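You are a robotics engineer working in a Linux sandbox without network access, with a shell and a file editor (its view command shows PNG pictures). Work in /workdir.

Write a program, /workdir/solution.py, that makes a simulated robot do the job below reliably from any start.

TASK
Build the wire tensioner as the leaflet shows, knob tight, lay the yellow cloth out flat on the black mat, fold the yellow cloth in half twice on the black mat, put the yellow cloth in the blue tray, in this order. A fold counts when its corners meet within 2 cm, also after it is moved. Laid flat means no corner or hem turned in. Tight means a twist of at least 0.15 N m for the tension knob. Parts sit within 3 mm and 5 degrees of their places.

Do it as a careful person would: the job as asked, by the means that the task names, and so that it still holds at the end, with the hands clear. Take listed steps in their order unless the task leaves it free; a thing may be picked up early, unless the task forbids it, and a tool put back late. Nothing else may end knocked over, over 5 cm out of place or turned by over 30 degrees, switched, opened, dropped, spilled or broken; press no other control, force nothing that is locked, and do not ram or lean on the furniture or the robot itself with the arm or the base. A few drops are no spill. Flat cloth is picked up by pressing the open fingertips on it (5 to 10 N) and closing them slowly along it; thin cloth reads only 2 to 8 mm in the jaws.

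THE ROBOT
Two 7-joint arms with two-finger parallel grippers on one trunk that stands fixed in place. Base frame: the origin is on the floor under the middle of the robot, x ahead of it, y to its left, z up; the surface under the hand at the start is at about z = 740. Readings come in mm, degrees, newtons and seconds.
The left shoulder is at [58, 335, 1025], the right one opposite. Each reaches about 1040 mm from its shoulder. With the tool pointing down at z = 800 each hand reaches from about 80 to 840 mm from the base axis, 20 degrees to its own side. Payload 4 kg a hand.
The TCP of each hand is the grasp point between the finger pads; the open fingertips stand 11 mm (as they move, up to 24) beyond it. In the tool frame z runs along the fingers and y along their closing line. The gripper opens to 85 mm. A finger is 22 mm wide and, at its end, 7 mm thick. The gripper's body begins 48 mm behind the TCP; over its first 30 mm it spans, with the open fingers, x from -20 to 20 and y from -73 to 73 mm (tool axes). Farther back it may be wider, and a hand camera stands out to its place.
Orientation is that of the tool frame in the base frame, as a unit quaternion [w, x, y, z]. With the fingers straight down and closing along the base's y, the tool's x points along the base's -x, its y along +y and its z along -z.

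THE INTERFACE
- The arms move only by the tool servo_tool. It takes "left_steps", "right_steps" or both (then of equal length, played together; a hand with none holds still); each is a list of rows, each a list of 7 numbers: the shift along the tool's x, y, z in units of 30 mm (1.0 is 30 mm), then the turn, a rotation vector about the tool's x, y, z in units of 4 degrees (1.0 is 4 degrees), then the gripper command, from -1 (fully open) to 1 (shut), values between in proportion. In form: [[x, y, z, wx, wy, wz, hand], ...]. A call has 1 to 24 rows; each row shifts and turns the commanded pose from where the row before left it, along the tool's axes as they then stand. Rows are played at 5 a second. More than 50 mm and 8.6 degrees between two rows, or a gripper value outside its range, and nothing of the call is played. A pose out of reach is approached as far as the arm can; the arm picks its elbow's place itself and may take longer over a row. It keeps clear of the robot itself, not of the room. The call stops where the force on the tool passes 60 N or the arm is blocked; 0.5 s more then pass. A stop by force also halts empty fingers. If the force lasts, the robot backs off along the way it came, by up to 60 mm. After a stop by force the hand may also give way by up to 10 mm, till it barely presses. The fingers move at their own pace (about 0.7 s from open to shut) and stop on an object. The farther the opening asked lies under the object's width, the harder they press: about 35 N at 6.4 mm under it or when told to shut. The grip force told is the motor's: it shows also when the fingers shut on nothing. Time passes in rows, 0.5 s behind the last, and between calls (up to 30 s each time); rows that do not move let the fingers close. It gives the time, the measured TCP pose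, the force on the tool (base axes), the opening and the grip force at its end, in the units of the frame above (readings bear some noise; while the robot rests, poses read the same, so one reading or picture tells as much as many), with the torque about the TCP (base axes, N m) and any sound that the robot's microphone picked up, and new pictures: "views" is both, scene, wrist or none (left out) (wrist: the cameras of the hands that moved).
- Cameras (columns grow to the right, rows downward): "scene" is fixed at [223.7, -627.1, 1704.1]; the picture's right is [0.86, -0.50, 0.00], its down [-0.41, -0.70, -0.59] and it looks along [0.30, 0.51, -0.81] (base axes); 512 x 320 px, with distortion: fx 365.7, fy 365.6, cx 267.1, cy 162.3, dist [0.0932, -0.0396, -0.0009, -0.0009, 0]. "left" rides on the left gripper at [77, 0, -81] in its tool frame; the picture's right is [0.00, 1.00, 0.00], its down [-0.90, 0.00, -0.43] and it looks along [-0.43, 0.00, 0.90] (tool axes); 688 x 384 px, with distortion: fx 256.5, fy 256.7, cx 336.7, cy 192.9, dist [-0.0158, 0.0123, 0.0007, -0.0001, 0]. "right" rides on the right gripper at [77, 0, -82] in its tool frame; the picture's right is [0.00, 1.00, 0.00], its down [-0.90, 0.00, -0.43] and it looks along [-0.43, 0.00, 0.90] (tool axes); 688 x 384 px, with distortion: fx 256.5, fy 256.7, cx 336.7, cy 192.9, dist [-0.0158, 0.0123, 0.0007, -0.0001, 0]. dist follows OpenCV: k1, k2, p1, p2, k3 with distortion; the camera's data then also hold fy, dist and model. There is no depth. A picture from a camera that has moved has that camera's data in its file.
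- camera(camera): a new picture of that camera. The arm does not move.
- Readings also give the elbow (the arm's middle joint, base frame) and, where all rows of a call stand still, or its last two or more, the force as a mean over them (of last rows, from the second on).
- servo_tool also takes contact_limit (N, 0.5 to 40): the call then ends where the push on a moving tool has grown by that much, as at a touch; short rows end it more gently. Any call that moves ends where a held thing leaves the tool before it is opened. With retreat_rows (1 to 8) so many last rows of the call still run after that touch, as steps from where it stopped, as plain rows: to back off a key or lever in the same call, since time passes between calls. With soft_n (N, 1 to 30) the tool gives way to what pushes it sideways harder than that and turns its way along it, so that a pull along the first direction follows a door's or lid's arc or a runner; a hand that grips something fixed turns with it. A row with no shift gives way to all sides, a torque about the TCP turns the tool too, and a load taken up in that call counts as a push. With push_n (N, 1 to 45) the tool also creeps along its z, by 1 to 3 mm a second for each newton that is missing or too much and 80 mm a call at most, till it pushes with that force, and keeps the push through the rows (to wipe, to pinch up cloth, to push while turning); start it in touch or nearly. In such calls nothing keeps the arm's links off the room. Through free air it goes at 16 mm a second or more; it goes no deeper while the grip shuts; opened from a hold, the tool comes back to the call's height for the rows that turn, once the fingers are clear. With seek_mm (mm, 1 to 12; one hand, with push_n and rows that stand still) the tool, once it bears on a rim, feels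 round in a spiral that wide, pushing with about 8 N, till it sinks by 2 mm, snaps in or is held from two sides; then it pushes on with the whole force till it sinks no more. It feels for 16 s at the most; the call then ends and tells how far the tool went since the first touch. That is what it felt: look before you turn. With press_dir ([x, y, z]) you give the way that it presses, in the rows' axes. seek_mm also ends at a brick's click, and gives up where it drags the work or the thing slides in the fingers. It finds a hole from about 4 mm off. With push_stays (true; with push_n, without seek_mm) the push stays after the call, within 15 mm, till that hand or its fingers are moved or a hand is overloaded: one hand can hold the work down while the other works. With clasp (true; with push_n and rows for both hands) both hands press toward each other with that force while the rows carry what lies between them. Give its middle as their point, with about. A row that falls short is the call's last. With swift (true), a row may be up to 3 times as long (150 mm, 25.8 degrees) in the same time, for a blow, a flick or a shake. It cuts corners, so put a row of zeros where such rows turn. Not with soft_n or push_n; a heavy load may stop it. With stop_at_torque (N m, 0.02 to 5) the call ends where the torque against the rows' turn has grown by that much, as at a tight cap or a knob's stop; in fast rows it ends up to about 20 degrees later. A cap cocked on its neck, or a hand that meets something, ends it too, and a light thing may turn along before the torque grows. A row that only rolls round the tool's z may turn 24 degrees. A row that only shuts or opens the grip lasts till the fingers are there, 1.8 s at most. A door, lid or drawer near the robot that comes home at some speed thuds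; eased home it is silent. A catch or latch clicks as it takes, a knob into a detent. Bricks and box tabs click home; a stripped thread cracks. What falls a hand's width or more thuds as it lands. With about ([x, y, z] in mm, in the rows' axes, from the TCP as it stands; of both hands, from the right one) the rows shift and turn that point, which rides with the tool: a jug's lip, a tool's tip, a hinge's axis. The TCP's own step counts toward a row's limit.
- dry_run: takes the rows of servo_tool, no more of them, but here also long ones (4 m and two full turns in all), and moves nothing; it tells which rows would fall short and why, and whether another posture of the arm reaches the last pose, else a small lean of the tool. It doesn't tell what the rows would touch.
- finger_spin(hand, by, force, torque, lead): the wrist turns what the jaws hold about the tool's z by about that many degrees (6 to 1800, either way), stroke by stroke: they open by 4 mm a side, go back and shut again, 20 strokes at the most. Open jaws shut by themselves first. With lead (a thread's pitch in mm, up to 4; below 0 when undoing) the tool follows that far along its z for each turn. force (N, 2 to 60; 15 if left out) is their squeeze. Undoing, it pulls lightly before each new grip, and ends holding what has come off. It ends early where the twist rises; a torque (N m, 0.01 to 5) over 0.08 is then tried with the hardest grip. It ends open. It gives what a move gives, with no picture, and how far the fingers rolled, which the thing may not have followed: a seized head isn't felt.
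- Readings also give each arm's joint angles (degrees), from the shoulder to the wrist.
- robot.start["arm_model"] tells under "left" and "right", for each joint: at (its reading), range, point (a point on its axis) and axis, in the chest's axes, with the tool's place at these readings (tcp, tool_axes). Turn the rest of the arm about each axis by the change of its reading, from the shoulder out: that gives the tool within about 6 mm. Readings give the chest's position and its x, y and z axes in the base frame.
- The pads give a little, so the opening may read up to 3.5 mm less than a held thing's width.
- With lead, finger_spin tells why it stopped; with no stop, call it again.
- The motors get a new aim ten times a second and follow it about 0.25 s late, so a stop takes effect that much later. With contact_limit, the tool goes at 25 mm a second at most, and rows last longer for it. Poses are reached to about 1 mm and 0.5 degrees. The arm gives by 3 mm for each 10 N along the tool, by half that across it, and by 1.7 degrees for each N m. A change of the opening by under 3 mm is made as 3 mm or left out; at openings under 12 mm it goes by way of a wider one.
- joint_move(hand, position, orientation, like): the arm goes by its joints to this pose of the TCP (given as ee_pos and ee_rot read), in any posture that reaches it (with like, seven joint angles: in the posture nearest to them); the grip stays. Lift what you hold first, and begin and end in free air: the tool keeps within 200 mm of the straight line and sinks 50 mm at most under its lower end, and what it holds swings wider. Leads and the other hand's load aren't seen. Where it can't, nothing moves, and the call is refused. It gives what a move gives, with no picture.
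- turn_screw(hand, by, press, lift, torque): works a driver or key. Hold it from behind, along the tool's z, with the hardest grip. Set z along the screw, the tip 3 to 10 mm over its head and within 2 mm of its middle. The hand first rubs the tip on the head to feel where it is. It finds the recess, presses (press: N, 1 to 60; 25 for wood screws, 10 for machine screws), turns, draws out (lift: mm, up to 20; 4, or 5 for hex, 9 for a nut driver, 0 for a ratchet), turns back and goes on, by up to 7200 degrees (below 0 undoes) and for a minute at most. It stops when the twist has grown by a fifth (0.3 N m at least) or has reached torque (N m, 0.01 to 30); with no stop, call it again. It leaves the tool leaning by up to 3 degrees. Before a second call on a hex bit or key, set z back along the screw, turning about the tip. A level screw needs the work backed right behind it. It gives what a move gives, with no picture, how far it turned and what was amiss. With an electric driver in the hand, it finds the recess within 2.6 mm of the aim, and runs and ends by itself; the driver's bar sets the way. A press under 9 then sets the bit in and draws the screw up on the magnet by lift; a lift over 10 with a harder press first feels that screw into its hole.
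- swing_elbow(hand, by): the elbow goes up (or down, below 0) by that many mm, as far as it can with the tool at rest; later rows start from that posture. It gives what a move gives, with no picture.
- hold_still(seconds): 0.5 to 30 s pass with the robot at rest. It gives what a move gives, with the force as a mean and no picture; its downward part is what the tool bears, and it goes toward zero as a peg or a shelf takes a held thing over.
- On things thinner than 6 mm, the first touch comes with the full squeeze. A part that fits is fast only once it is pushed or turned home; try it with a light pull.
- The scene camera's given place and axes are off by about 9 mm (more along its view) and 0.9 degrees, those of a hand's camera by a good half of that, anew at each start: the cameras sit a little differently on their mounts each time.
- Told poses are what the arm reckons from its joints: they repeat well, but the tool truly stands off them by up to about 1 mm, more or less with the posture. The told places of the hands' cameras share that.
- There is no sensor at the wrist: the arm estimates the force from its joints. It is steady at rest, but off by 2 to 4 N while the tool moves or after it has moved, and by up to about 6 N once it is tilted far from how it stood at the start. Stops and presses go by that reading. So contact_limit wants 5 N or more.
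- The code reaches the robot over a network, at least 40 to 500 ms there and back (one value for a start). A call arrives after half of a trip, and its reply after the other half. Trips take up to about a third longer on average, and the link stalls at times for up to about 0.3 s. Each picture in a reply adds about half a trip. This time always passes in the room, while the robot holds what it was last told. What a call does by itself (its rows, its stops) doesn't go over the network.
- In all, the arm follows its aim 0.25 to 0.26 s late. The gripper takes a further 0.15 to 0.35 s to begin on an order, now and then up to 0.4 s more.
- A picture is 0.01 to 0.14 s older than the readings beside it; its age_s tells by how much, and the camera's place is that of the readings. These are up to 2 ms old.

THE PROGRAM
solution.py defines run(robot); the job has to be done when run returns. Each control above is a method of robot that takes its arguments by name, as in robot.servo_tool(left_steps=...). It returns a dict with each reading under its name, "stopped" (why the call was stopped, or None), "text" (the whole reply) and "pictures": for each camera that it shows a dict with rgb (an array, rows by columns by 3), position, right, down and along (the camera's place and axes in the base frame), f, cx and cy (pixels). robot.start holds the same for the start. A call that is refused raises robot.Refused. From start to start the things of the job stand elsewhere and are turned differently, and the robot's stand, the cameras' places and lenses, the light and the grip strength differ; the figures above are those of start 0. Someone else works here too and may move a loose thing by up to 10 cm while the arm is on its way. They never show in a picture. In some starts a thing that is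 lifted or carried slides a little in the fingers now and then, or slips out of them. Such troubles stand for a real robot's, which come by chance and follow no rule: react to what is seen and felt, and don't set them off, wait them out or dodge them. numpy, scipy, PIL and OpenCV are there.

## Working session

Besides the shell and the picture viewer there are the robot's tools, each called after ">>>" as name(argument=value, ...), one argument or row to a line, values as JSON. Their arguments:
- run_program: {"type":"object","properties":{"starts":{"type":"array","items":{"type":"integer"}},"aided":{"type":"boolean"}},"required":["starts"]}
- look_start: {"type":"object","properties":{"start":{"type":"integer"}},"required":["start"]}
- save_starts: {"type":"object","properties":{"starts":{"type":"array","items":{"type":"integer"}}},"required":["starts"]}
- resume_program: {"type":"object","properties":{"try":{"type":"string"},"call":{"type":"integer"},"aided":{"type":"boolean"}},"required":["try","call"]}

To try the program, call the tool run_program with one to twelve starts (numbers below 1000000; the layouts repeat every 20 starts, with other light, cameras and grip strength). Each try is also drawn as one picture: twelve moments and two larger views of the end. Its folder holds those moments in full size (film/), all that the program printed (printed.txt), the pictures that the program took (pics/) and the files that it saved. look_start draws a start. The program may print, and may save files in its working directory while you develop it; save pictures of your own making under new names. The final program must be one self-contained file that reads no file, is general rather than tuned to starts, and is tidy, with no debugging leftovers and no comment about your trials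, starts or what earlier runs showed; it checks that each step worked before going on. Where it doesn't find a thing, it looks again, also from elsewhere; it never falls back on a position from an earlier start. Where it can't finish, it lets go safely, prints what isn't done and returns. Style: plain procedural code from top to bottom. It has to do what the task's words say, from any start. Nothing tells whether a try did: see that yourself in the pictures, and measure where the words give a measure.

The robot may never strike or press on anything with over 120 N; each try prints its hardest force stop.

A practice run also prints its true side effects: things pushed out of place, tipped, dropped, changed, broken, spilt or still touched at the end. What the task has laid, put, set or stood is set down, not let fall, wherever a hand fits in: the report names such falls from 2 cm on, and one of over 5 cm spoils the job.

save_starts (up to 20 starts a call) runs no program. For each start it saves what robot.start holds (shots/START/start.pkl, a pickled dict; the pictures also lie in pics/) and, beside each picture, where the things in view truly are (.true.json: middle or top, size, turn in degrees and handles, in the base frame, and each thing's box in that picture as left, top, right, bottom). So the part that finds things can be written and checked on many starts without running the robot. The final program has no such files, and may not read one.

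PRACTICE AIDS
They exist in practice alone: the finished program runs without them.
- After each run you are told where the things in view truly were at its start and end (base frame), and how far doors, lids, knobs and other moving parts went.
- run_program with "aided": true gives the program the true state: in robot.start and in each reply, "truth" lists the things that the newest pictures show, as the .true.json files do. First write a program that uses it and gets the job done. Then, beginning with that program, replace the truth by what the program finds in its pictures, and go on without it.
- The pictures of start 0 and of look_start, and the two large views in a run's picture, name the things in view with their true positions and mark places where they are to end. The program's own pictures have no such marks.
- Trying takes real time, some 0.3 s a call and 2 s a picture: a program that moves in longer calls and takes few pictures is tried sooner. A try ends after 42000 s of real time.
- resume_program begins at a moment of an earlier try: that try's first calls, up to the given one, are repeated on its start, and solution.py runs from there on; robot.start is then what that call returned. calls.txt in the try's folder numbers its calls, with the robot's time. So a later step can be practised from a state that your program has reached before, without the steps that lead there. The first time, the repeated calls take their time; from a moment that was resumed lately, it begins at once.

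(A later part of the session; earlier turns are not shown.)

```bash
cd /workdir/dev; ls; cat p4_tensioner.py
```

```text
at.py
bb.py
bs.sh
c1.py
c10.py
c11.py
c12.py
c13.py
c14.py
c15.py
c16.py
c17.py
c18.py
c19.py
c2.py
c20.py
c21.py
c22.py
c23.py
c24.py
c25.py
c26.py
c27.py
c28.py
c29.py
c3.py
c30.py
c31.py
c32.py
c33.py
c34.py
c35.py
c36.py
c37.py
c38.py
c39.py
c4.py
c40.py
c41.py
c42.py
c43.py
c44.py
c45.py
c46.py
c47.py
c48.py
c5.py
c6.py
c7.py
c8.py
c9.py
cl.py
cm.py
cr.py
cu.py
cv.py
cz.py
dbg.py
e1.py
e10.py
e2.py
e3.py
e4.py
e5.py
e6.py
e7.py
e8.py
e9.py
ear.py
ed.py
endpics.py
ep.py
er.py
et.py
f2pics.py
first.py
full.py
fv.py
go.sh
grip.py
ih.py
last.sh
layouts.pkl
lg.sh
lib0.py
lq.sh
mk.sh
mont.py
mv.py
oc.py
off.py
old
outl.pkl
p1_core.py
p2_survey.py
p3_parts.py
p4_tensioner.py
p5_cloth.py
p6_handling.py
p7_fold.py
p8_job.py
pk.py
rep.py
room.py
sh.py
shd.py
sm.py
st.py
state.py
state_packets.py
stg.py
stg2.py
stk.py
strip.py
t1.py
t2.py
t_cloth.py
t_foot.py
t_parts.py
t_tips.py
t_tub.py
tb.py
tr.py
trays.py
tv.py
v.py
vw.py
vw2.py
zc.py
zk.py
zs.py


# ---------------------------------------------------------------- building the tensioner

def over_stud():
    """The TCP height at which a held part clears the stud."""
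    return world["table"] + STUD_HEIGHT + 42


def remember(picture, centre, half):
    """Update the lists of loose parts and the foot's place from a picture."""
    world["foot"] = foot_in(picture, centre, half) or world["foot"]
    seen = parts_in(picture, centre, half)
    if world["foot"]:
        seen = [part for part in seen if distance(part["top"], world["foot"]["middle"]) > 30]
    world["parts"] = distinct(seen + world["parts"])
    return seen


def search_table(wide):
    """Look over the table beside the mat for the foot and the loose parts; if wide, over the mat and farther out too."""
    spots = [(-90, -250), (90, -250), (90, -430), (-90, -430)]
    if wide:
        spots = [(0, 100), (0, -80)] + spots[:3] + [(60, -580), (-120, -580)] + spots[3:]
    world["parts"], tall = [], []
    arm["right"]["grip"] = -1.0
    for spot in spots:
        xy = world["mat"]["middle"] + spot
        travel("right", viewing_pose(xy, world["table"] + 330, -90, 15), over_stud() + 60, step=48, within=15)
        picture = shoot("right")
        remember(picture, xy + (0, -60), 300)
        rgb, valid, origin = top_view(picture, xy + (200, 0), 240, world["table"], 4.0)
        pale = valid & is_paper(rgb) & (rgb[..., 0] > rgb[..., 2])
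        tall.append(origin + 4.0 * np.argwhere(opened(closed(pale, 3), 9))[::5])
    tall = np.vstack(tall)
    world["leaflet"] = tall[tall[:, 0] > world["mat"]["middle"][0] + 100]
    log("search", [(p["kind"], p["top"][:2].round().tolist(), round(p["score"], 2)) for p in world["parts"]], world["foot"], len(world["leaflet"]))


def room_for_hand(xy, yaw, gap, low_things, tall_things):
    """The least distance from the fingers to low things, and from the hand's body and camera to tall ones."""
    room = 40.0
    shapes = [(low_things, (0, 0), (11, gap / 2 + 9)), (tall_things, (0, 0), (22, gap / 2 + 38)),
              (tall_things, (0, 0), (42, 42)), (tall_things, (-65, 0), (35, 25))]
    for things, middle, half_sides in shapes:
        for points, radius in things:
            if len(points):
                offsets = np.atleast_2d(points)[:, :2] - xy[:2]
                local = np.column_stack([offsets @ heading(yaw), offsets @ heading(yaw + 90)]) - middle
                beyond = np.abs(local) - half_sides
                outside = np.linalg.norm(np.maximum(beyond, 0), axis=1) + np.minimum(beyond.max(1), 0)
                room = min(room, outside.min() - radius)
    return room


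def plate_points():
    foot = world["foot"]
    along, across = heading(foot["yaw"]), heading(foot["yaw"] + 90)
    return [foot["middle"] + a * along + b * across for a in np.linspace(-50, 50, 7) for b in np.linspace(-40, 40, 6)]


def foot_obstacles():
    """The foot's plate, and its stud and the two places where its eyelet may stand."""
    middle, along = world["foot"]["middle"], heading(world["foot"]["yaw"])
    return [(plate_points(), 2)], [([middle], 8), ([middle + 42 * along, middle - 42 * along], 0)]


def picking_yaw(part, gap):
    """The yaw that leaves the most room round the hand at this part; of equally good ones, one that needs little turning."""
    low, tall = foot_obstacles()
    if on_plate(part["top"]):
        low = [([world["foot"]["middle"]], HUB_RADIUS)]
    low += [([other["top"]], other["radius"]) for other in world["parts"] if distance(other["top"], part["top"]) > 15]
    tall.append((world["leaflet"], -25))
    target = stacking_yaw()
    return max(wrist_yaws("right", part["top"], 0.0, 10.0),
               key=lambda yaw: min(room_for_hand(part["top"], yaw, gap, low, tall), 18) - 0.02 * abs(yaw - target))


def stacking_yaw():
    """A yaw that keeps the fingers off the foot's eyelet and the camera off the leaflet."""
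    foot = world["foot"]
    options = [(yaw, off) for off in (-25, 0, 25) for yaw in wrist_yaws("right", foot["middle"], foot["yaw"] + off)]
    return max(options, key=lambda o: min(room_for_hand(foot["middle"], o[0], 55, [], [(world["leaflet"], -25)]), 25)
               - 0.05 * abs(o[0] + 80) - 0.15 * abs(o[1]))[0]


def inspect_part(part, gap):
    """Look at a part from straight above. Returns it as now seen, with the yaw to take it at, or None if it is gone."""
    for _ in range(3):
        yaw = picking_yaw(part, gap)
        travel("right", viewing_pose(part["top"][:2] - 10 * heading(yaw), over_stud() + 81, yaw), over_stud())
        world["parts"] = [other for other in world["parts"] if distance(other["top"], part["top"]) > 25]
        seen = [other for other in remember(shoot("right"), part["top"], 150) if other["kind"] == part["kind"]]
        if not seen:
            return None
        before, part = part, min(seen, key=lambda other: distance(other["top"], part["top"]))
        if distance(part["top"], before["top"]) < 15:
            return dict(part, yaw=yaw)
    return None


def holding(kind):
    """Whether the right hand presses on something as wide as this part."""
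    shape = PARTS[kind]
    return -min(shape["squeeze"] - 1, 6) < arm["right"]["gap"] - 2 * shape["radius"] < 3 and arm["right"]["squeeze"] > 2


def rim_seen(picture, kind, top):
    """Whether the picture shows the rim of such a part round this point."""
    log("rim", kind, *fit_circle(picture, top, PARTS[kind]["radius"], 2.0, 0.0)[::2])
    return fit_circle(picture, top, PARTS[kind]["radius"], 2.0, 0.0)[2] > 0.52


def shift_in_hand(picture, kind, top):
    """How far from this point of the tool frame a picture shows the middle of the held part's top, by its rim and its hole."""
    shape, axes, tcp = PARTS[kind], axes_of(picture["pose"]), picture["pose"][:3]
    bevel = tcp + axes @ (top + [0, 0, 0.9])
    rgb, valid, origin = top_view(picture, bevel, 30, bevel[2], 0.5)
    field = edge_field(rgb, np.ones_like(valid), 1.2)
    field /= np.abs(field) + 0.3
    score = ring_response(field, 2 * shape["radius"]) + ring_response(field, 2 * shape["hole"])
    shifts = (with_z(origin + 0.5 * np.moveaxis(np.indices(score.shape), 0, -1), bevel[2]) - bevel) @ axes
    score *= (np.abs(shifts[..., 0]) < 9) & (np.abs(shifts[..., 1]) < 2.5)
    log("in hand", top, shifts[np.unravel_index(score.argmax(), score.shape)], score.max(), arm["right"]["gap"])
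    return shifts[np.unravel_index(score.argmax(), score.shape)] * [1, 1, 0] * (score.max() > 0.7)


def take_part(part, gap, askew):
    """Grip a part low down by its rim and lift it; unless it lies askew, only if its rim is seen between the fingers.

    Returns how it is held (where its top's middle should lie in the tool frame, and how far from there it is seen), or None."""
    kind, shape = part["kind"], PARTS[part["kind"]]
    floor = part["top"][2] - shape["height"]
    grasp = pose_at(part["top"], floor + 1.5 + tip_reach(2 * shape["radius"] - 2), part["yaw"])
    travel("right", pose_at(grasp, grasp[2] + shape["height"] + 6, grasp[3]), over_stud(), within=1.5)
    held = None
    if askew or rim_seen(shoot("right"), kind, part["top"]):
        lower("right", grasp, 5, 9)
        if arm["right"]["pose"][2] < grasp[2] + 2.5:
            set_jaws({"right": 2 * shape["radius"] - shape["squeeze"]})
            pose = arm["right"]["pose"]
            log("gripped", kind, arm["right"]["gap"], arm["right"]["squeeze"], pose - grasp, arm["right"]["force"])
            top = axes_of(pose).T @ (part["top"] - pose[:3]) * [1, 0, 1]
            held = {"top": top, "shift": shift_in_hand(shoot("right"), kind, top)}
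    if held and holding(kind):
        go("right", at_height("right", grasp[2] + 12), step=12, within=8)
    else:
        set_jaws({"right": gap})
    go("right", at_height("right", over_stud()))
    return held if holding(kind) else None


def fetch(kind):
    """Find a part of this kind and pick it up; one that leans on something is first laid on the mat. Returns how it is held."""
    gap = 2 * PARTS[kind]["radius"] + 16
    searches, misses = 0, 0
    for _ in range(16):
        known = [part for part in world["parts"] if part["kind"] == kind]
        if not known:
            if searches == 3:
                break
            search_table(wide=searches > 0)
            searches += 1
            continue
        arm["right"]["grip"] = grip_for(gap)
        part = inspect_part(known[0], gap)
        held = take_part(part, gap, misses > 1) if part else None
        if held is None:
            misses += part is not None
            continue
        world["parts"] = [other for other in world["parts"] if distance(other["top"], part["top"]) > 15]
        if misses < 2:
            return held
        set_aside(kind)
        misses = 0
    raise Trouble("the %s could not be found and picked up" % kind)


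def set_aside(kind):
    """Set the held part down on the mat, to be taken afresh from there."""
    shape, spot, yaw = PARTS[kind], world["mat"]["middle"] - (0, 60), arm["right"]["pose"][3]
    travel("right", pose_at(spot, world["mat_z"] + 45, yaw), over_stud())
    lower("right", pose_at(spot, world["mat_z"] + tip_reach(arm["right"]["gap"]) + 1, yaw), 4, 7)
    set_jaws({"right": 2 * shape["radius"] + 16})
    log("SET ASIDE", kind)
    world["parts"].insert(0, {"kind": kind, "top": with_z(spot, world["mat_z"] + shape["height"]), "radius": shape["radius"], "score": 1})


def stud_in(picture):
    """Keep the stud's top and direction from a picture taken straight above it. Returns whether it was seen."""
    foot = world["foot"]
    under = [surface_under(point) for point in plate_points()]
    floor = np.mean([np.mean(under), np.max(under)])
    base, _, sure = fit_circle(picture, with_z(foot["middle"], floor + HUB_HEIGHT), HUB_RADIUS, 3.0, 0.0)
    base = base if sure > 0.5 else with_z(foot["middle"], base[2])
    fits = [fit_circle(picture, with_z(base[:2] + shift, floor + STUD_HEIGHT), STUD_RADIUS, 1.5, 0.5)
            for shift in [np.zeros(2), *(2.8 * heading(np.arange(0, 360, 60)).T)]]
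    top, _, quality = max(fits, key=lambda fit: fit[2])
    log("stud", foot["middle"], base, sure, top, quality, np.ptp(under))
    world["stud"] = top
    world["axis"] = unit(top - base) if np.ptp(under) else np.array([0.0, 0.0, 1.0])
    return quality > 0.55


def locate_stud():
    """Look at the stud from straight above. Returns the picture, or None if it is not found."""
    for offset in (14, 14, 8, 18, 3, 11):
        aim, yaw = world["foot"]["middle"], stacking_yaw()
        travel("right", viewing_pose(aim - offset * heading(yaw), over_stud() + 81, yaw), over_stud())
        picture = shoot("right")
        foot = foot_in(picture, aim, 190)
        if foot is None:
            go("right", viewing_pose(aim - 40 * heading(yaw), world["table"] + 340, yaw, 10), within=15)
            world["foot"] = foot_in(shoot("right"), aim, 260) or world["foot"]
            continue
        world["foot"] = foot
        if distance(foot["middle"], aim) < 9 and stud_in(picture):
            return picture
    return None


def foot_in_place(picture):
    """Whether what this picture shows of the foot's plate lies where the plate was last seen."""
    green, origin = green_in(picture, world["foot"]["middle"], 130)
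    depths = within_rectangle(origin + np.argwhere(largest(green)), world["foot"])
    log("in place", len(depths), (depths < -3).sum())
    return len(depths) > 1500 and np.mean(depths < -4) < 0.02


def pose_on_stud(point, depth, yaw):
    """The pose, with the tool along the stud, that puts a point of the tool frame this far down the stud's axis."""
    axis = world["axis"]
    pose = pose_at((0, 0), 0, yaw, lean_toward(-axis, np.degrees(np.arccos(min(axis[2], 1.0)))))
    pose[:3] = world["stud"] - depth * axis - axes_of(pose) @ point
    return pose


def depth_on_stud(point):
    pose = arm["right"]["pose"]
    return float((world["stud"] - pose[:3] - axes_of(pose) @ point) @ world["axis"])


def bring_over_stud(kind, held):
    """Hold the part just over the stud. Returns the middle of its underside in the tool frame, or None if it has slid or is lost."""
    under = held["top"] + held["shift"] / 2 + [0, 0, PARTS[kind]["height"]]
    for _ in range(4):
        picture = locate_stud() if holding(kind) else None
        if picture is None or not holding(kind):
            return None
        yaw = picture["pose"][3]
        go("right", pose_on_stud(under, -14, yaw), pose_on_stud(under, -6, yaw), within=0.7)
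        picture = shoot("right")
        if not holding(kind) or distance(shift_in_hand(picture, kind, held["top"]), held["shift"]) > 1.7:
            return None
        if foot_in_place(picture):
            go("right", pose_on_stud(under, -4, yaw), within=0.6)
            return under
    return None


def thread_on(kind, held, seat):
    """Slide the held part down the stud, whose top stands seat above the stack, till it rests there or the palm is near.

    Returns whether it has come so far."""
    under = bring_over_stud(kind, held)
    if under is None:
        return False
    yaw = arm["right"]["pose"][3]
    touched = lower("right", pose_on_stud(under, min(8, seat - 1.5), yaw), 2, 6)
    log("enter", touched, depth_on_stud(under), arm["right"]["force"])
    if touched and holding(kind) and depth_on_stud(under) < 4:
        hold("right", 5, push_n=8, seek_mm=4)
        log("seek", depth_on_stud(under))
        under[:2] = (axes_of(arm["right"]["pose"]).T @ (world["stud"] - arm["right"]["pose"][:3]))[:2]
    if depth_on_stud(under) < 4 or not holding(kind):
        return False
    goal = min(seat + 1.5, PALM_ROOM + under[2])
    for limit in (14, 20):
        if depth_on_stud(under) < goal - (8 if limit == 20 else 0):
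            lower("right", pose_on_stud(under, goal, yaw), 5, limit)
    log("down", depth_on_stud(under), seat, arm["right"]["force"])
    return depth_on_stud(under) > max(goal - 8, 4.5)


def on_stack(kind, seat):
    """Let go, rise and see whether such a part now lies on the stack."""
    set_jaws({"right": 2 * PARTS[kind]["radius"] + 14})
    go("right", at_height("right", over_stud()))
    top = world["stud"] - (seat - PARTS[kind]["height"]) * world["axis"]
    for turn in (0, 180):
        yaw = wrist_yaws("right", top, arm["right"]["pose"][3] + turn, 360)[:1] or [arm["right"]["pose"][3]]
        go("right", pose_at(top, over_stud(), yaw[0]))
        if rim_seen(shoot("right"), kind, top):
            return True
    return False


def stroke_left():
    """How far the right wrist can still turn clockwise."""
    return arm["right"]["pose"][3] - middle_yaw("right", arm["right"]["pose"]) + 125


def turn_knob(angle, step, **options):
    """Turn the held knob, pressing on it so that the foot stays put. Returns whether it met a twist, and how far it went."""
    before = arm["right"]["pose"][3]
    stopped = roll("right", angle, step, push_n=10, **options)
    world["knob turned"] += before - arm["right"]["pose"][3]
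    log("stroke", bool(stopped), round(before - arm["right"]["pose"][3]), round(world["knob turned"]), arm["right"]["pose"][:3], arm["right"]["force"], arm["right"]["torque"][2])
    return bool(stopped), before - arm["right"]["pose"][3]


def stack_part(kind, seat):
    """Put a part of this kind on the stud, whose top stands seat above where the part comes to rest."""
    for _ in range(8):
        world["knob turned"] = 0.0
        if not thread_on(kind, fetch(kind), seat):
            go("right", at_height("right", over_stud()))
            if holding(kind):
                set_aside(kind)
                continue
        elif kind == KNOB and holding(kind):
            turn_knob(np.clip(stroke_left(), 24, 240), 12, stop_at_torque=0.45)
        if on_stack(kind, seat) or (locate_stud() and on_stack(kind, seat)):
            return
    raise Trouble("the %s is not on the stud" % kind)


def grip_knob(seat):
    """Take the knob afresh where it now stands on the stud, the wrist wound back for a full stroke. Returns the hand's height."""
    depth = min(THREAD_START + THREAD_PITCH * world["knob turned"] / 360, seat)
    under = np.array([0.0, 0.0, tip_reach(31) + 0.5])
    yaw = middle_yaw("right", world["stud"]) + 115
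    set_jaws({"right": 2 * PARTS[KNOB]["radius"] + 14})
    if yaw - arm["right"]["pose"][3] > 10:
        roll("right", arm["right"]["pose"][3] - yaw, 23)
    pose = pose_on_stud(under, depth, yaw)
    go("right", pose_at(pose, arm["right"]["pose"][2], yaw, pose[4:]), within=1.5)
    lower("right", pose, 5, 9)
    set_jaws({"right": 0})
    log("knob", arm["right"]["pose"] - pose, arm["right"]["gap"], arm["right"]["force"], arm["right"]["torque"][2])
    if not holding(KNOB):
        set_jaws({"right": 2 * PARTS[KNOB]["radius"] + 14})
        raise Trouble("the knob could not be gripped on the stud")
    return arm["right"]["pose"][2]


def tighten_knob(seat):
    """Screw the knob down till it clearly resists with more than the twist asked for.

    The wrist feels that twist; where the grip is too weak to give it, the fingers slip round the knob and sink down it."""
    full_travel = 360 * (seat - THREAD_START) / THREAD_PITCH
    met, signs, level = False, 0, grip_knob(seat)
    for _ in range(90):
        near_seat = world["knob turned"] > full_travel - 300
        if world["knob turned"] > full_travel + 720:
            break
        if stroke_left() < 55:
            level = grip_knob(seat)
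        if met and near_seat:
            met, went = turn_knob(24, 3, stop_at_torque=0.3)
            seated = met and went < 12
        else:
            met = turn_knob(min(stroke_left() - 25, 72 if near_seat else 240), 12, stop_at_torque=0.3 if near_seat else 0.45)[0]
            seated = False
        slipped = near_seat and arm["right"]["pose"][2] < level - 9
        if seated and not slipped:
            turn_knob(18, 2)
        if seated or slipped:
            loaded = arm["right"]["torque"][2]
            set_jaws({"right": 2 * PARTS[KNOB]["radius"] + 14})
            twist = loaded - arm["right"]["torque"][2]
            signs += 2 if twist > 0.27 else 1 if twist > 0.18 or slipped else 0
            log("twist", twist, slipped, signs)
            if signs >= 2 and on_stack(KNOB, seat):
                log(DBG["truth"].get(KNOB), DBG["truth"].get("tensioner foot"))
                return
            level = grip_knob(seat)
    raise Trouble("the knob is not tight")


def build_tensioner():
    search_table(wide=False)
    if world["foot"] is None:
        search_table(wide=True)
    if world["foot"] is None or locate_stud() is None:
        raise Trouble("the tensioner's foot was not found")
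    seat = STUD_HEIGHT - HUB_HEIGHT
    for kind in LEAFLET_ORDER:
        stack_part(kind, seat)
        seat -= PARTS[kind]["height"]
    stack_part(KNOB, THREAD_START)
    tighten_knob(seat)
    park("right")
```

```bash
cd /workdir/dev; cat p1_core.py; sed -n 1,40p p3_parts.py
```

```text
"""Build the wire tensioner, lay the cloth out flat, fold it twice and put it in the tray.

Lengths are in mm, angles in degrees and forces in newtons, all in the base frame.
A pose is [x, y, z, yaw, lean about x, lean about y]; all angles zero is fingers straight down.
"""
from itertools import product

import cv2
import numpy as np
from scipy import ndimage
from scipy.optimize import least_squares
from scipy.spatial.transform import Rotation

HANDS = ("left", "right")
SIDE = {"left": 1, "right": -1}
DOWN = np.diag([-1.0, 1.0, -1.0])
CAMERA_OFFSET = 77.0
SHOULDER = {hand: np.array([58.0, 335.0 * SIDE[hand], 1025.0]) for hand in HANDS}
WRIST_BEHIND_TCP, WRIST_NEAREST, WRIST_REACH = 310.0, 268.0, 728.0

bot = None
arm = {hand: {"pose": np.zeros(6), "grip": -1.0, "mount": np.zeros(6)} for hand in HANDS}
world = {"table": 740.0, "mat_z": 742.0, "wood": np.array([130.0, 90.0, 55.0]), "parts": [], "foot": None,
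         "rims": np.zeros((0, 2)), "last held": [], "rounds": 0}


class Trouble(Exception):
    """A step that could not be done."""


# ---------------------------------------------------------------- geometry

def unit(v):
    v = np.asarray(v, float)
    return v / max(np.linalg.norm(v), 1e-9)


def heading(angle):
    return np.array([np.cos(np.radians(angle)), np.sin(np.radians(angle))])


def bearing(v):
    return float(np.degrees(np.arctan2(v[1], v[0])))


def wrap(angle, period=360.0):
    return (angle + period / 2) % period - period / 2


def distance(a, b):
    return float(np.linalg.norm(np.asarray(a, float)[:2] - np.asarray(b, float)[:2]))


def pose_at(xy, z, yaw, lean=(0.0, 0.0)):
    return np.array([xy[0], xy[1], z, yaw, lean[0], lean[1]], float)


def lean_toward(direction, angle):
    """The lean that swings the fingertips toward a level direction."""
    d = unit(direction[:2])
    return angle * np.array([d[1], -d[0]])


def axes_of(pose):
    lean = Rotation.from_rotvec([pose[4], pose[5], 0.0], degrees=True)
    return (lean * Rotation.from_euler("z", pose[3], degrees=True)).as_matrix() @ DOWN


def pose_from(position, axes, near_yaw):
    lean = lean_toward(axes[:, 2], np.degrees(np.arccos(np.clip(-axes[2, 2], -1, 1))))
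    upright = Rotation.from_rotvec([*-lean, 0.0], degrees=True).as_matrix() @ axes
    return pose_at(position, position[2], near_yaw + wrap(bearing(-upright[:, 0]) - near_yaw), lean)


def tip_reach(gap):
    """How far the fingertips stand beyond the TCP at this opening."""
    return float(np.interp(gap, [0, 17, 25, 34, 42, 55, 68, 85], [24.3, 24.5, 24.2, 23.3, 22.5, 20.1, 17, 11]))


def grip_for(gap):
    return float(np.clip(1 - gap / 42.5, -1, 1))


def middle_yaw(hand, xy):
    """The yaw in the middle of the wrist's range at this place."""
    return bearing(xy[:2] - SHOULDER[hand][:2]) + 165 * SIDE[hand]


def wrist_yaws(hand, xy, yaw, period=180.0):
    """The yaws, a period apart, that the wrist reaches at this place; the nearest to its present one first."""
    middle = middle_yaw(hand, xy)
    options = np.arange(middle - 150 + (yaw - middle + 150) % period, middle + 150, period)
    return sorted(options, key=lambda option: abs(option - arm[hand]["pose"][3]))


def reaches(hand, pose, nearest=WRIST_NEAREST):
    """Whether the wrist is neither too far from the shoulder nor so near that the arm is cramped."""
    wrist = pose[:3] - WRIST_BEHIND_TCP * axes_of(pose)[:, 2] - SHOULDER[hand]
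    return np.linalg.norm(wrist[:2]) > nearest and np.linalg.norm(wrist) < WRIST_REACH


def tip_pose(hand, xy, height, yaw, level=False, lean=(0.0, 0.0)):
    """The pose that holds the shut fingertips this high over the mat, pointing down or leaning as little as the reach asks.

    If level, the tool leans only about its closing line, so that both fingertips stay equally high."""
    near = distance(xy, SHOULDER[hand]) < WRIST_NEAREST
    toward = (xy[:2] - SHOULDER[hand][:2]) * (-1 if near else 1)
    if level:
        toward = heading(yaw) * np.copysign(1, heading(yaw) @ toward)
    for angle in range(0, 26 if level else 56, 2):
        pose = pose_at(xy, world["mat_z"] + height + 0.18 * angle + 0.14 * np.hypot(*lean), yaw, lean_toward(toward, angle) + lean)
        pose[:3] -= tip_reach(0) * axes_of(pose)[:, 2]
        if reaches(hand, pose, WRIST_NEAREST * near):
            break
    return pose


# ---------------------------------------------------------------- motion

def note(reply):
    """Keep the readings of a reply."""
    for hand in HANDS:
        if hand + "_ee_pos" in reply:
            state, position = arm[hand], reply[hand + "_ee_pos"]
            state["joints"] = np.array(reply[hand + "_joint angles"], float)
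            wound = middle_yaw(hand, position) - SIDE[hand] * state["joints"][6]
            w, x, y, z = reply[hand + "_ee_rot"]
            state["pose"] = pose_from(position, Rotation.from_quat([x, y, z, w]).as_matrix(), wound)
            state["elbow"] = np.array(reply[hand + "_elbow"], float)
            state["gap"] = reply[hand + "_finger_gap"]
            state["squeeze"] = reply[hand + "_gripper_force"]
            state["force"] = np.array(reply.get(hand + "_mean force", reply[hand + "_force"]), float)
            state["torque"] = np.array(reply[hand + "_ft_torque"], float)
    return reply


def row_between(a, b, grip):
    axes = axes_of(a)
    turn = Rotation.from_matrix(axes.T @ axes_of(b)).as_rotvec(degrees=True)
    return [float(v) for v in (*(axes.T @ (b[:3] - a[:3]) / 30), *(turn / 4), grip)]


def plan(paths, step):
    """Cut the hands' paths (equally many poses each) into equally many short steps."""
    tracks = {hand: [arm[hand]["pose"]] for hand in paths}
    for goals in zip(*paths.values()):
        moves = [np.asarray(goal, float) - tracks[hand][-1] for hand, goal in zip(paths, goals)]
        count = max(max(np.linalg.norm(m[:3]) / step, (abs(m[3]) + np.hypot(m[4], m[5])) / 8.3) for m in moves)
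        count = max(1, int(np.ceil(count)))
        for hand, m in zip(paths, moves):
            start = tracks[hand][-1]
            tracks[hand] += [start + m * (k + 1) / count for k in range(count)]
    return tracks


def follow(paths, step=40.0, **options):
    """Move the hands along their paths together. Returns why the motion stopped, or None."""
    tracks = plan(paths, step)
    count = len(next(iter(tracks.values()))) - 1
    for first in range(0, count, 24):
        last = min(first + 24, count)
        steps = {}
        for hand, track in tracks.items():
            steps[hand + "_steps"] = [row_between(track[k], track[k + 1], arm[hand]["grip"]) for k in range(first, last)]
        reply = note(bot.servo_tool(**steps, **options))
        if reply["stopped"]:
            return reply["stopped"]
        if last < count and any(miss(hand, track[last]) > 25 for hand, track in tracks.items()):
            return "fell short"
    return None


def miss(hand, pose):
    """How far the hand is from a pose, a degree counted as a millimetre."""
    return float(np.linalg.norm(arm[hand]["pose"] - pose))


def move(paths, step=40.0, within=4.0):
    """Move the hands through free air and make sure that they arrive. Returns whether they did."""
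    ends = {hand: path[-1:] for hand, path in paths.items()}
    stopped = follow(paths, step)
    for _ in range(3):
        if stopped or all(miss(hand, ends[hand][0]) <= within for hand in paths):
            break
        stopped = follow(ends, step)
    return all(miss(hand, ends[hand][0]) <= max(within, 2.0) for hand in paths)


def go(hand, *path, **options):
    return move({hand: path}, **options)


def lower(hand, pose, step, limit):
    """Move toward a pose till the hand bears on something, going on after stops that were no touch. Returns whether it does."""
    for _ in range(4):
        before = arm[hand]["pose"].copy()
        if not follow({hand: [pose]}, step, contact_limit=limit):
            return False
        if miss(hand, before) < 2.5 or miss(hand, pose) < 5:
            break
    return True


def at_height(hand, z):
    pose = arm[hand]["pose"].copy()
    pose[2] = z
    return pose


def travel(hand, pose, height, **options):
    """Rise to at least this height, cross over and come down to the pose."""
    path = [at_height(hand, height)] if arm[hand]["pose"][2] < height - 3 else []
    if pose[2] < height:
        path.append(pose_at(pose, height, pose[3], pose[4:]))
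    return go(hand, *path, pose, **options)


def cross_over(poses, height, **options):
    """The same for several hands at once."""
    paths = {}
    for hand, pose in poses.items():
        paths[hand] = [at_height(hand, max(height, arm[hand]["pose"][2])), pose_at(pose, max(height, pose[2]), pose[3], pose[4:]), pose]
    return move(paths, **options)


def set_jaws(gaps, rows=1, **options):
    """Bring the jaws to these openings, evenly over so many rows."""
    steps = {}
    for hand, gap in gaps.items():
        grips = np.linspace(arm[hand]["grip"], grip_for(gap), rows + 1)[1:]
        steps[hand + "_steps"] = [[0.0] * 6 + [float(g)] for g in grips]
        arm[hand]["grip"] = grip_for(gap)
    return note(bot.servo_tool(**steps, **options))


def hold(hand, rows, **options):
    """Rows that stand still, for the options that press or feel."""
    return note(bot.servo_tool(**{hand + "_steps": [[0.0] * 6 + [arm[hand]["grip"]]] * rows}, **options))


def roll(hand, angle, step, **options):
    """Turn the hand about its own axis, clockwise as seen from behind it. Returns why it stopped, or None."""
    count = int(np.ceil(abs(angle) / step))
    rows = [[0.0] * 5 + [float(angle / count / 4), arm[hand]["grip"]]] * count
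    return note(bot.servo_tool(**{hand + "_steps": rows}, **options))["stopped"]


def park_pose(hand):
    return pose_at([380, 430 * SIDE[hand]], 1060, 90 * SIDE[hand])


def reset_posture(hand):
    """Bring the arm by its joints to its parking pose, elbow up and wrist well inside its range.

    Where it finds no way, the hand first goes in line with the forearm, from where the wrist can bend to either side."""
    pose = park_pose(hand)
    x, y, z, w = Rotation.from_matrix(axes_of(pose)).as_quat()
    for _ in range(3):
        try:
            note(bot.joint_move(hand=hand, position=[float(v) for v in pose[:3]], orientation=[w, x, y, z],
                                like=[-35, 12, -25, 98, 5, 72, 85]))
            return
        except bot.Refused:
            here = arm[hand]["pose"]
            wrist = here[:3] - WRIST_BEHIND_TCP * axes_of(here)[:, 2]
            forearm = unit(wrist - arm[hand]["elbow"])
            straight = pose_at(wrist, wrist[2], here[3], lean_toward(forearm, min(np.degrees(np.arccos(-forearm[2])), 85)))
            straight[:3] += WRIST_BEHIND_TCP * axes_of(straight)[:, 2]
            go(hand, straight, step=48, within=15)
            log("straight", arm[hand]["joints"], arm[hand]["pose"])


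def contorted(hand):
    """Whether the wrist or the elbow has swung over to its other side."""
    joints = arm[hand]["joints"]
    return joints[5] < 20 or abs(joints[4]) > 80 or abs(joints[2]) > 100


def park(hand):
    if not travel(hand, park_pose(hand), 960, step=48, within=15) or contorted(hand):
        log("posture", hand, arm[hand]["joints"], arm[hand]["pose"])
        reset_posture(hand)


def feel_surface(hand, xy):
    """The height of the bare surface here, by a touch with the shut fingers."""
    yaw = arm[hand]["pose"][3]
    arm[hand]["grip"] = 1.0
    travel(hand, pose_at(xy, world["table"] + 45, yaw), 900)
    if not follow({hand: [pose_at(xy, world["table"] + 5, yaw)]}, 2.5, contact_limit=7):
        raise Trouble("no surface under the hand")
    return arm[hand]["pose"][2] - tip_reach(0)


# ---------------------------------------------------------------- cameras

def shoot(hand):
    """A picture from a hand's camera, with the pose and opening that the hand had."""
    picture = dict(bot.camera(camera=hand)["pictures"][hand], hand=hand, gap=arm[hand]["gap"])
    offset, turn = arm[hand]["camera"]
    axes = np.column_stack([picture["right"], picture["down"], picture["along"]]) @ turn.T
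    picture["pose"] = pose_from(picture["position"] - axes @ offset, axes, arm[hand]["pose"][3])
    return picture


def note_cameras(reply):
    """Keep where each camera is meant to sit in its tool's frame."""
    for hand in HANDS:
        picture, pose = reply["pictures"][hand], arm[hand]["pose"]
        seen_axes = np.column_stack([picture["right"], picture["down"], picture["along"]])
        arm[hand]["camera"] = (axes_of(pose).T @ (picture["position"] - pose[:3]), axes_of(pose).T @ seen_axes)


def camera_frame(picture, mount=None):
    """The camera's place and its axes (as columns), corrected for how it sits on its mount."""
    mount = arm[picture["hand"]]["mount"] if mount is None else mount
    axes = np.column_stack([picture["right"], picture["down"], picture["along"]])
    return picture["position"] + axes @ mount[:3], axes @ Rotation.from_rotvec(mount[3:], degrees=True).as_matrix()


def project(picture, points, mount=None):
    place, axes = camera_frame(picture, mount)
    seen = (np.asarray(points, float) - place) @ axes
    depth = np.maximum(seen[..., 2], 1.0)
    x, y = np.clip(seen[..., 0] / depth, -2, 2), np.clip(seen[..., 1] / depth, -2, 2)
    k1, k2, p1, p2, k3 = picture["dist"]
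    r2 = x * x + y * y
    scale = 1 + r2 * (k1 + r2 * (k2 + r2 * k3))
    u = x * scale + 2 * p1 * x * y + p2 * (r2 + 2 * x * x)
    v = y * scale + p1 * (r2 + 2 * y * y) + 2 * p2 * x * y
    return np.stack([picture["f"] * u + picture["cx"], picture["fy"] * v + picture["cy"]], -1)


def rays(picture, pixels, mount=None):
    """The camera's place and the directions in which it sees these pixels."""
    place, axes = camera_frame(picture, mount)
    lens = np.array([[picture["f"], 0, picture["cx"]], [0, picture["fy"], picture["cy"]], [0, 0, 1]])
    flat = cv2.undistortPoints(np.asarray(pixels, float).reshape(-1, 1, 2), lens, np.asarray(picture["dist"], float))
    return place, np.column_stack([flat.reshape(-1, 2), np.ones(len(flat))]) @ axes.T


def on_level(picture, pixels, z, mount=None):
    place, directions = rays(picture, pixels, mount)
    return place + directions * ((z - place[2]) / directions[:, 2])[:, None]


def with_z(points, z):
    points = np.asarray(points, float)
    return np.concatenate([points[..., :2], np.full(points.shape[:-1] + (1,), float(z))], -1)


def sample(image, pixels):
    pixels = np.asarray(pixels, np.float32)
    grid = pixels.reshape(-1, pixels.shape[-2], 2)
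    values = cv2.remap(image, grid[..., 0], grid[..., 1], cv2.INTER_LINEAR)
    return values.reshape(pixels.shape[:-1] + image.shape[2:])


def clear_of_fingers(picture):
    """1 where the hand's own fingers do not hide the picture."""
    height, width = picture["rgb"].shape[:2]
    mask = np.ones((height, width), np.float32)
    half = picture["gap"] / 2
    for side in (-1, 1):
        outline = [(half * 1.85 - 24, 196 + half * 0.6), (half * 2.15 + 42, 196 + half * 0.6),
                   (half * 3.3 + 70, 255 + half * 1.1), (half * 3.0 + 240, 345 + half * 0.4),
                   (half * 3.0 + 240, height), (half * 1.85 - 24, height)]
        cv2.fillPoly(mask, [np.int32([(picture["cx"] + side * u, v) for u, v in outline])], 0)
    mask[-32:, 200:-200] = 0
    mask[[0, -1]] = 0
    mask[:, [0, -1]] = 0
    return mask


def top_view(picture, centre, half, z, scale=1.0):
    """The level z seen from straight above: rows run along x, columns along y, scale mm apart.

    Returns the colours, where they are valid, and the place of the first pixel."""
    offsets = np.arange(-half, half + scale / 2, scale)
    grid = np.stack(np.meshgrid(centre[0] + offsets, centre[1] + offsets, indexing="ij"), -1)
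    pixels = project(picture, with_z(grid, z))
    return sample(picture["rgb"].astype(np.float32), pixels), sample(clear_of_fingers(picture), pixels) > 0.99, grid[0, 0]


def viewing_pose(xy, height, yaw, back=0.0):
    """The pose that holds the camera this high straight over a place, the tool tipped back by so much."""
    pose = pose_at(xy, height, yaw, lean_toward(heading(yaw), -back))
    pose[:3] -= axes_of(pose) @ [CAMERA_OFFSET, 0, -81]
    return pose


# ---------------------------------------------------------------- seeing the tensioner's parts

PARTS = {
    "pressure disc": {"radius": 19.0, "height": 8.0, "hole": 4.5, "squeeze": 38.0},
    "felt pad": {"radius": 17.0, "height": 10.0, "hole": 4.2, "squeeze": 7.0},
    "buffer sleeve": {"radius": 11.0, "height": 22.0, "hole": 4.3, "squeeze": 5.0},
    "thrust collar": {"radius": 13.0, "height": 9.0, "hole": 4.5, "squeeze": 26.0},
    "tension knob": {"radius": 16.5, "height": 16.0, "hole": 3.8, "squeeze": 33.0},
}
LEAFLET_ORDER = ["pressure disc", "felt pad", "felt pad", "pressure disc", "buffer sleeve", "thrust collar"]
KNOB = "tension knob"
HOLE_RADIUS = 4.7
PLATE_SIDES = np.array([100.0, 80.0])
PLATE_HEIGHT, HUB_HEIGHT, STUD_HEIGHT = 12.0, 22.0, 103.0
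HUB_RADIUS, STUD_RADIUS = 22.0, 3.7
PALM_ROOM = 46.0
THREAD_START, THREAD_PITCH = 6.6, 1.25


def edge_field(rgb, valid, sigma):
    """Each pixel's edge as a complex number: twice the edge's bearing, and a length near 1 for any clear edge."""
    tones = blur(np.log(rgb + 12), sigma)
    down, across = np.gradient(tones, axis=(0, 1))
    field = ((down + 1j * across) ** 2).sum(-1)
    return field / (np.abs(field) + 0.002) * ndimage.binary_erosion(valid, iterations=2)


def ring_response(field, radius):
    """How fully a circle of this radius, round each pixel, runs along edges."""
    span = np.arange(-int(radius) - 3, int(radius) + 4)
    offset = span[:, None] + 1j * span[None, :]
    weight = np.exp(-0.5 * ((np.abs(offset) - radius) / 0.8) ** 2)
    kernel = weight / weight.sum() * np.exp(2j * np.angle(offset))
    return sum(cv2.filter2D(np.float32(part(field)), -1, np.float32(part(kernel))) for part in (np.real, np.imag))


def kind_by_colour(colour, wood):
    """The parts that can have this colour, judged against the wooden top in the same light."""
```

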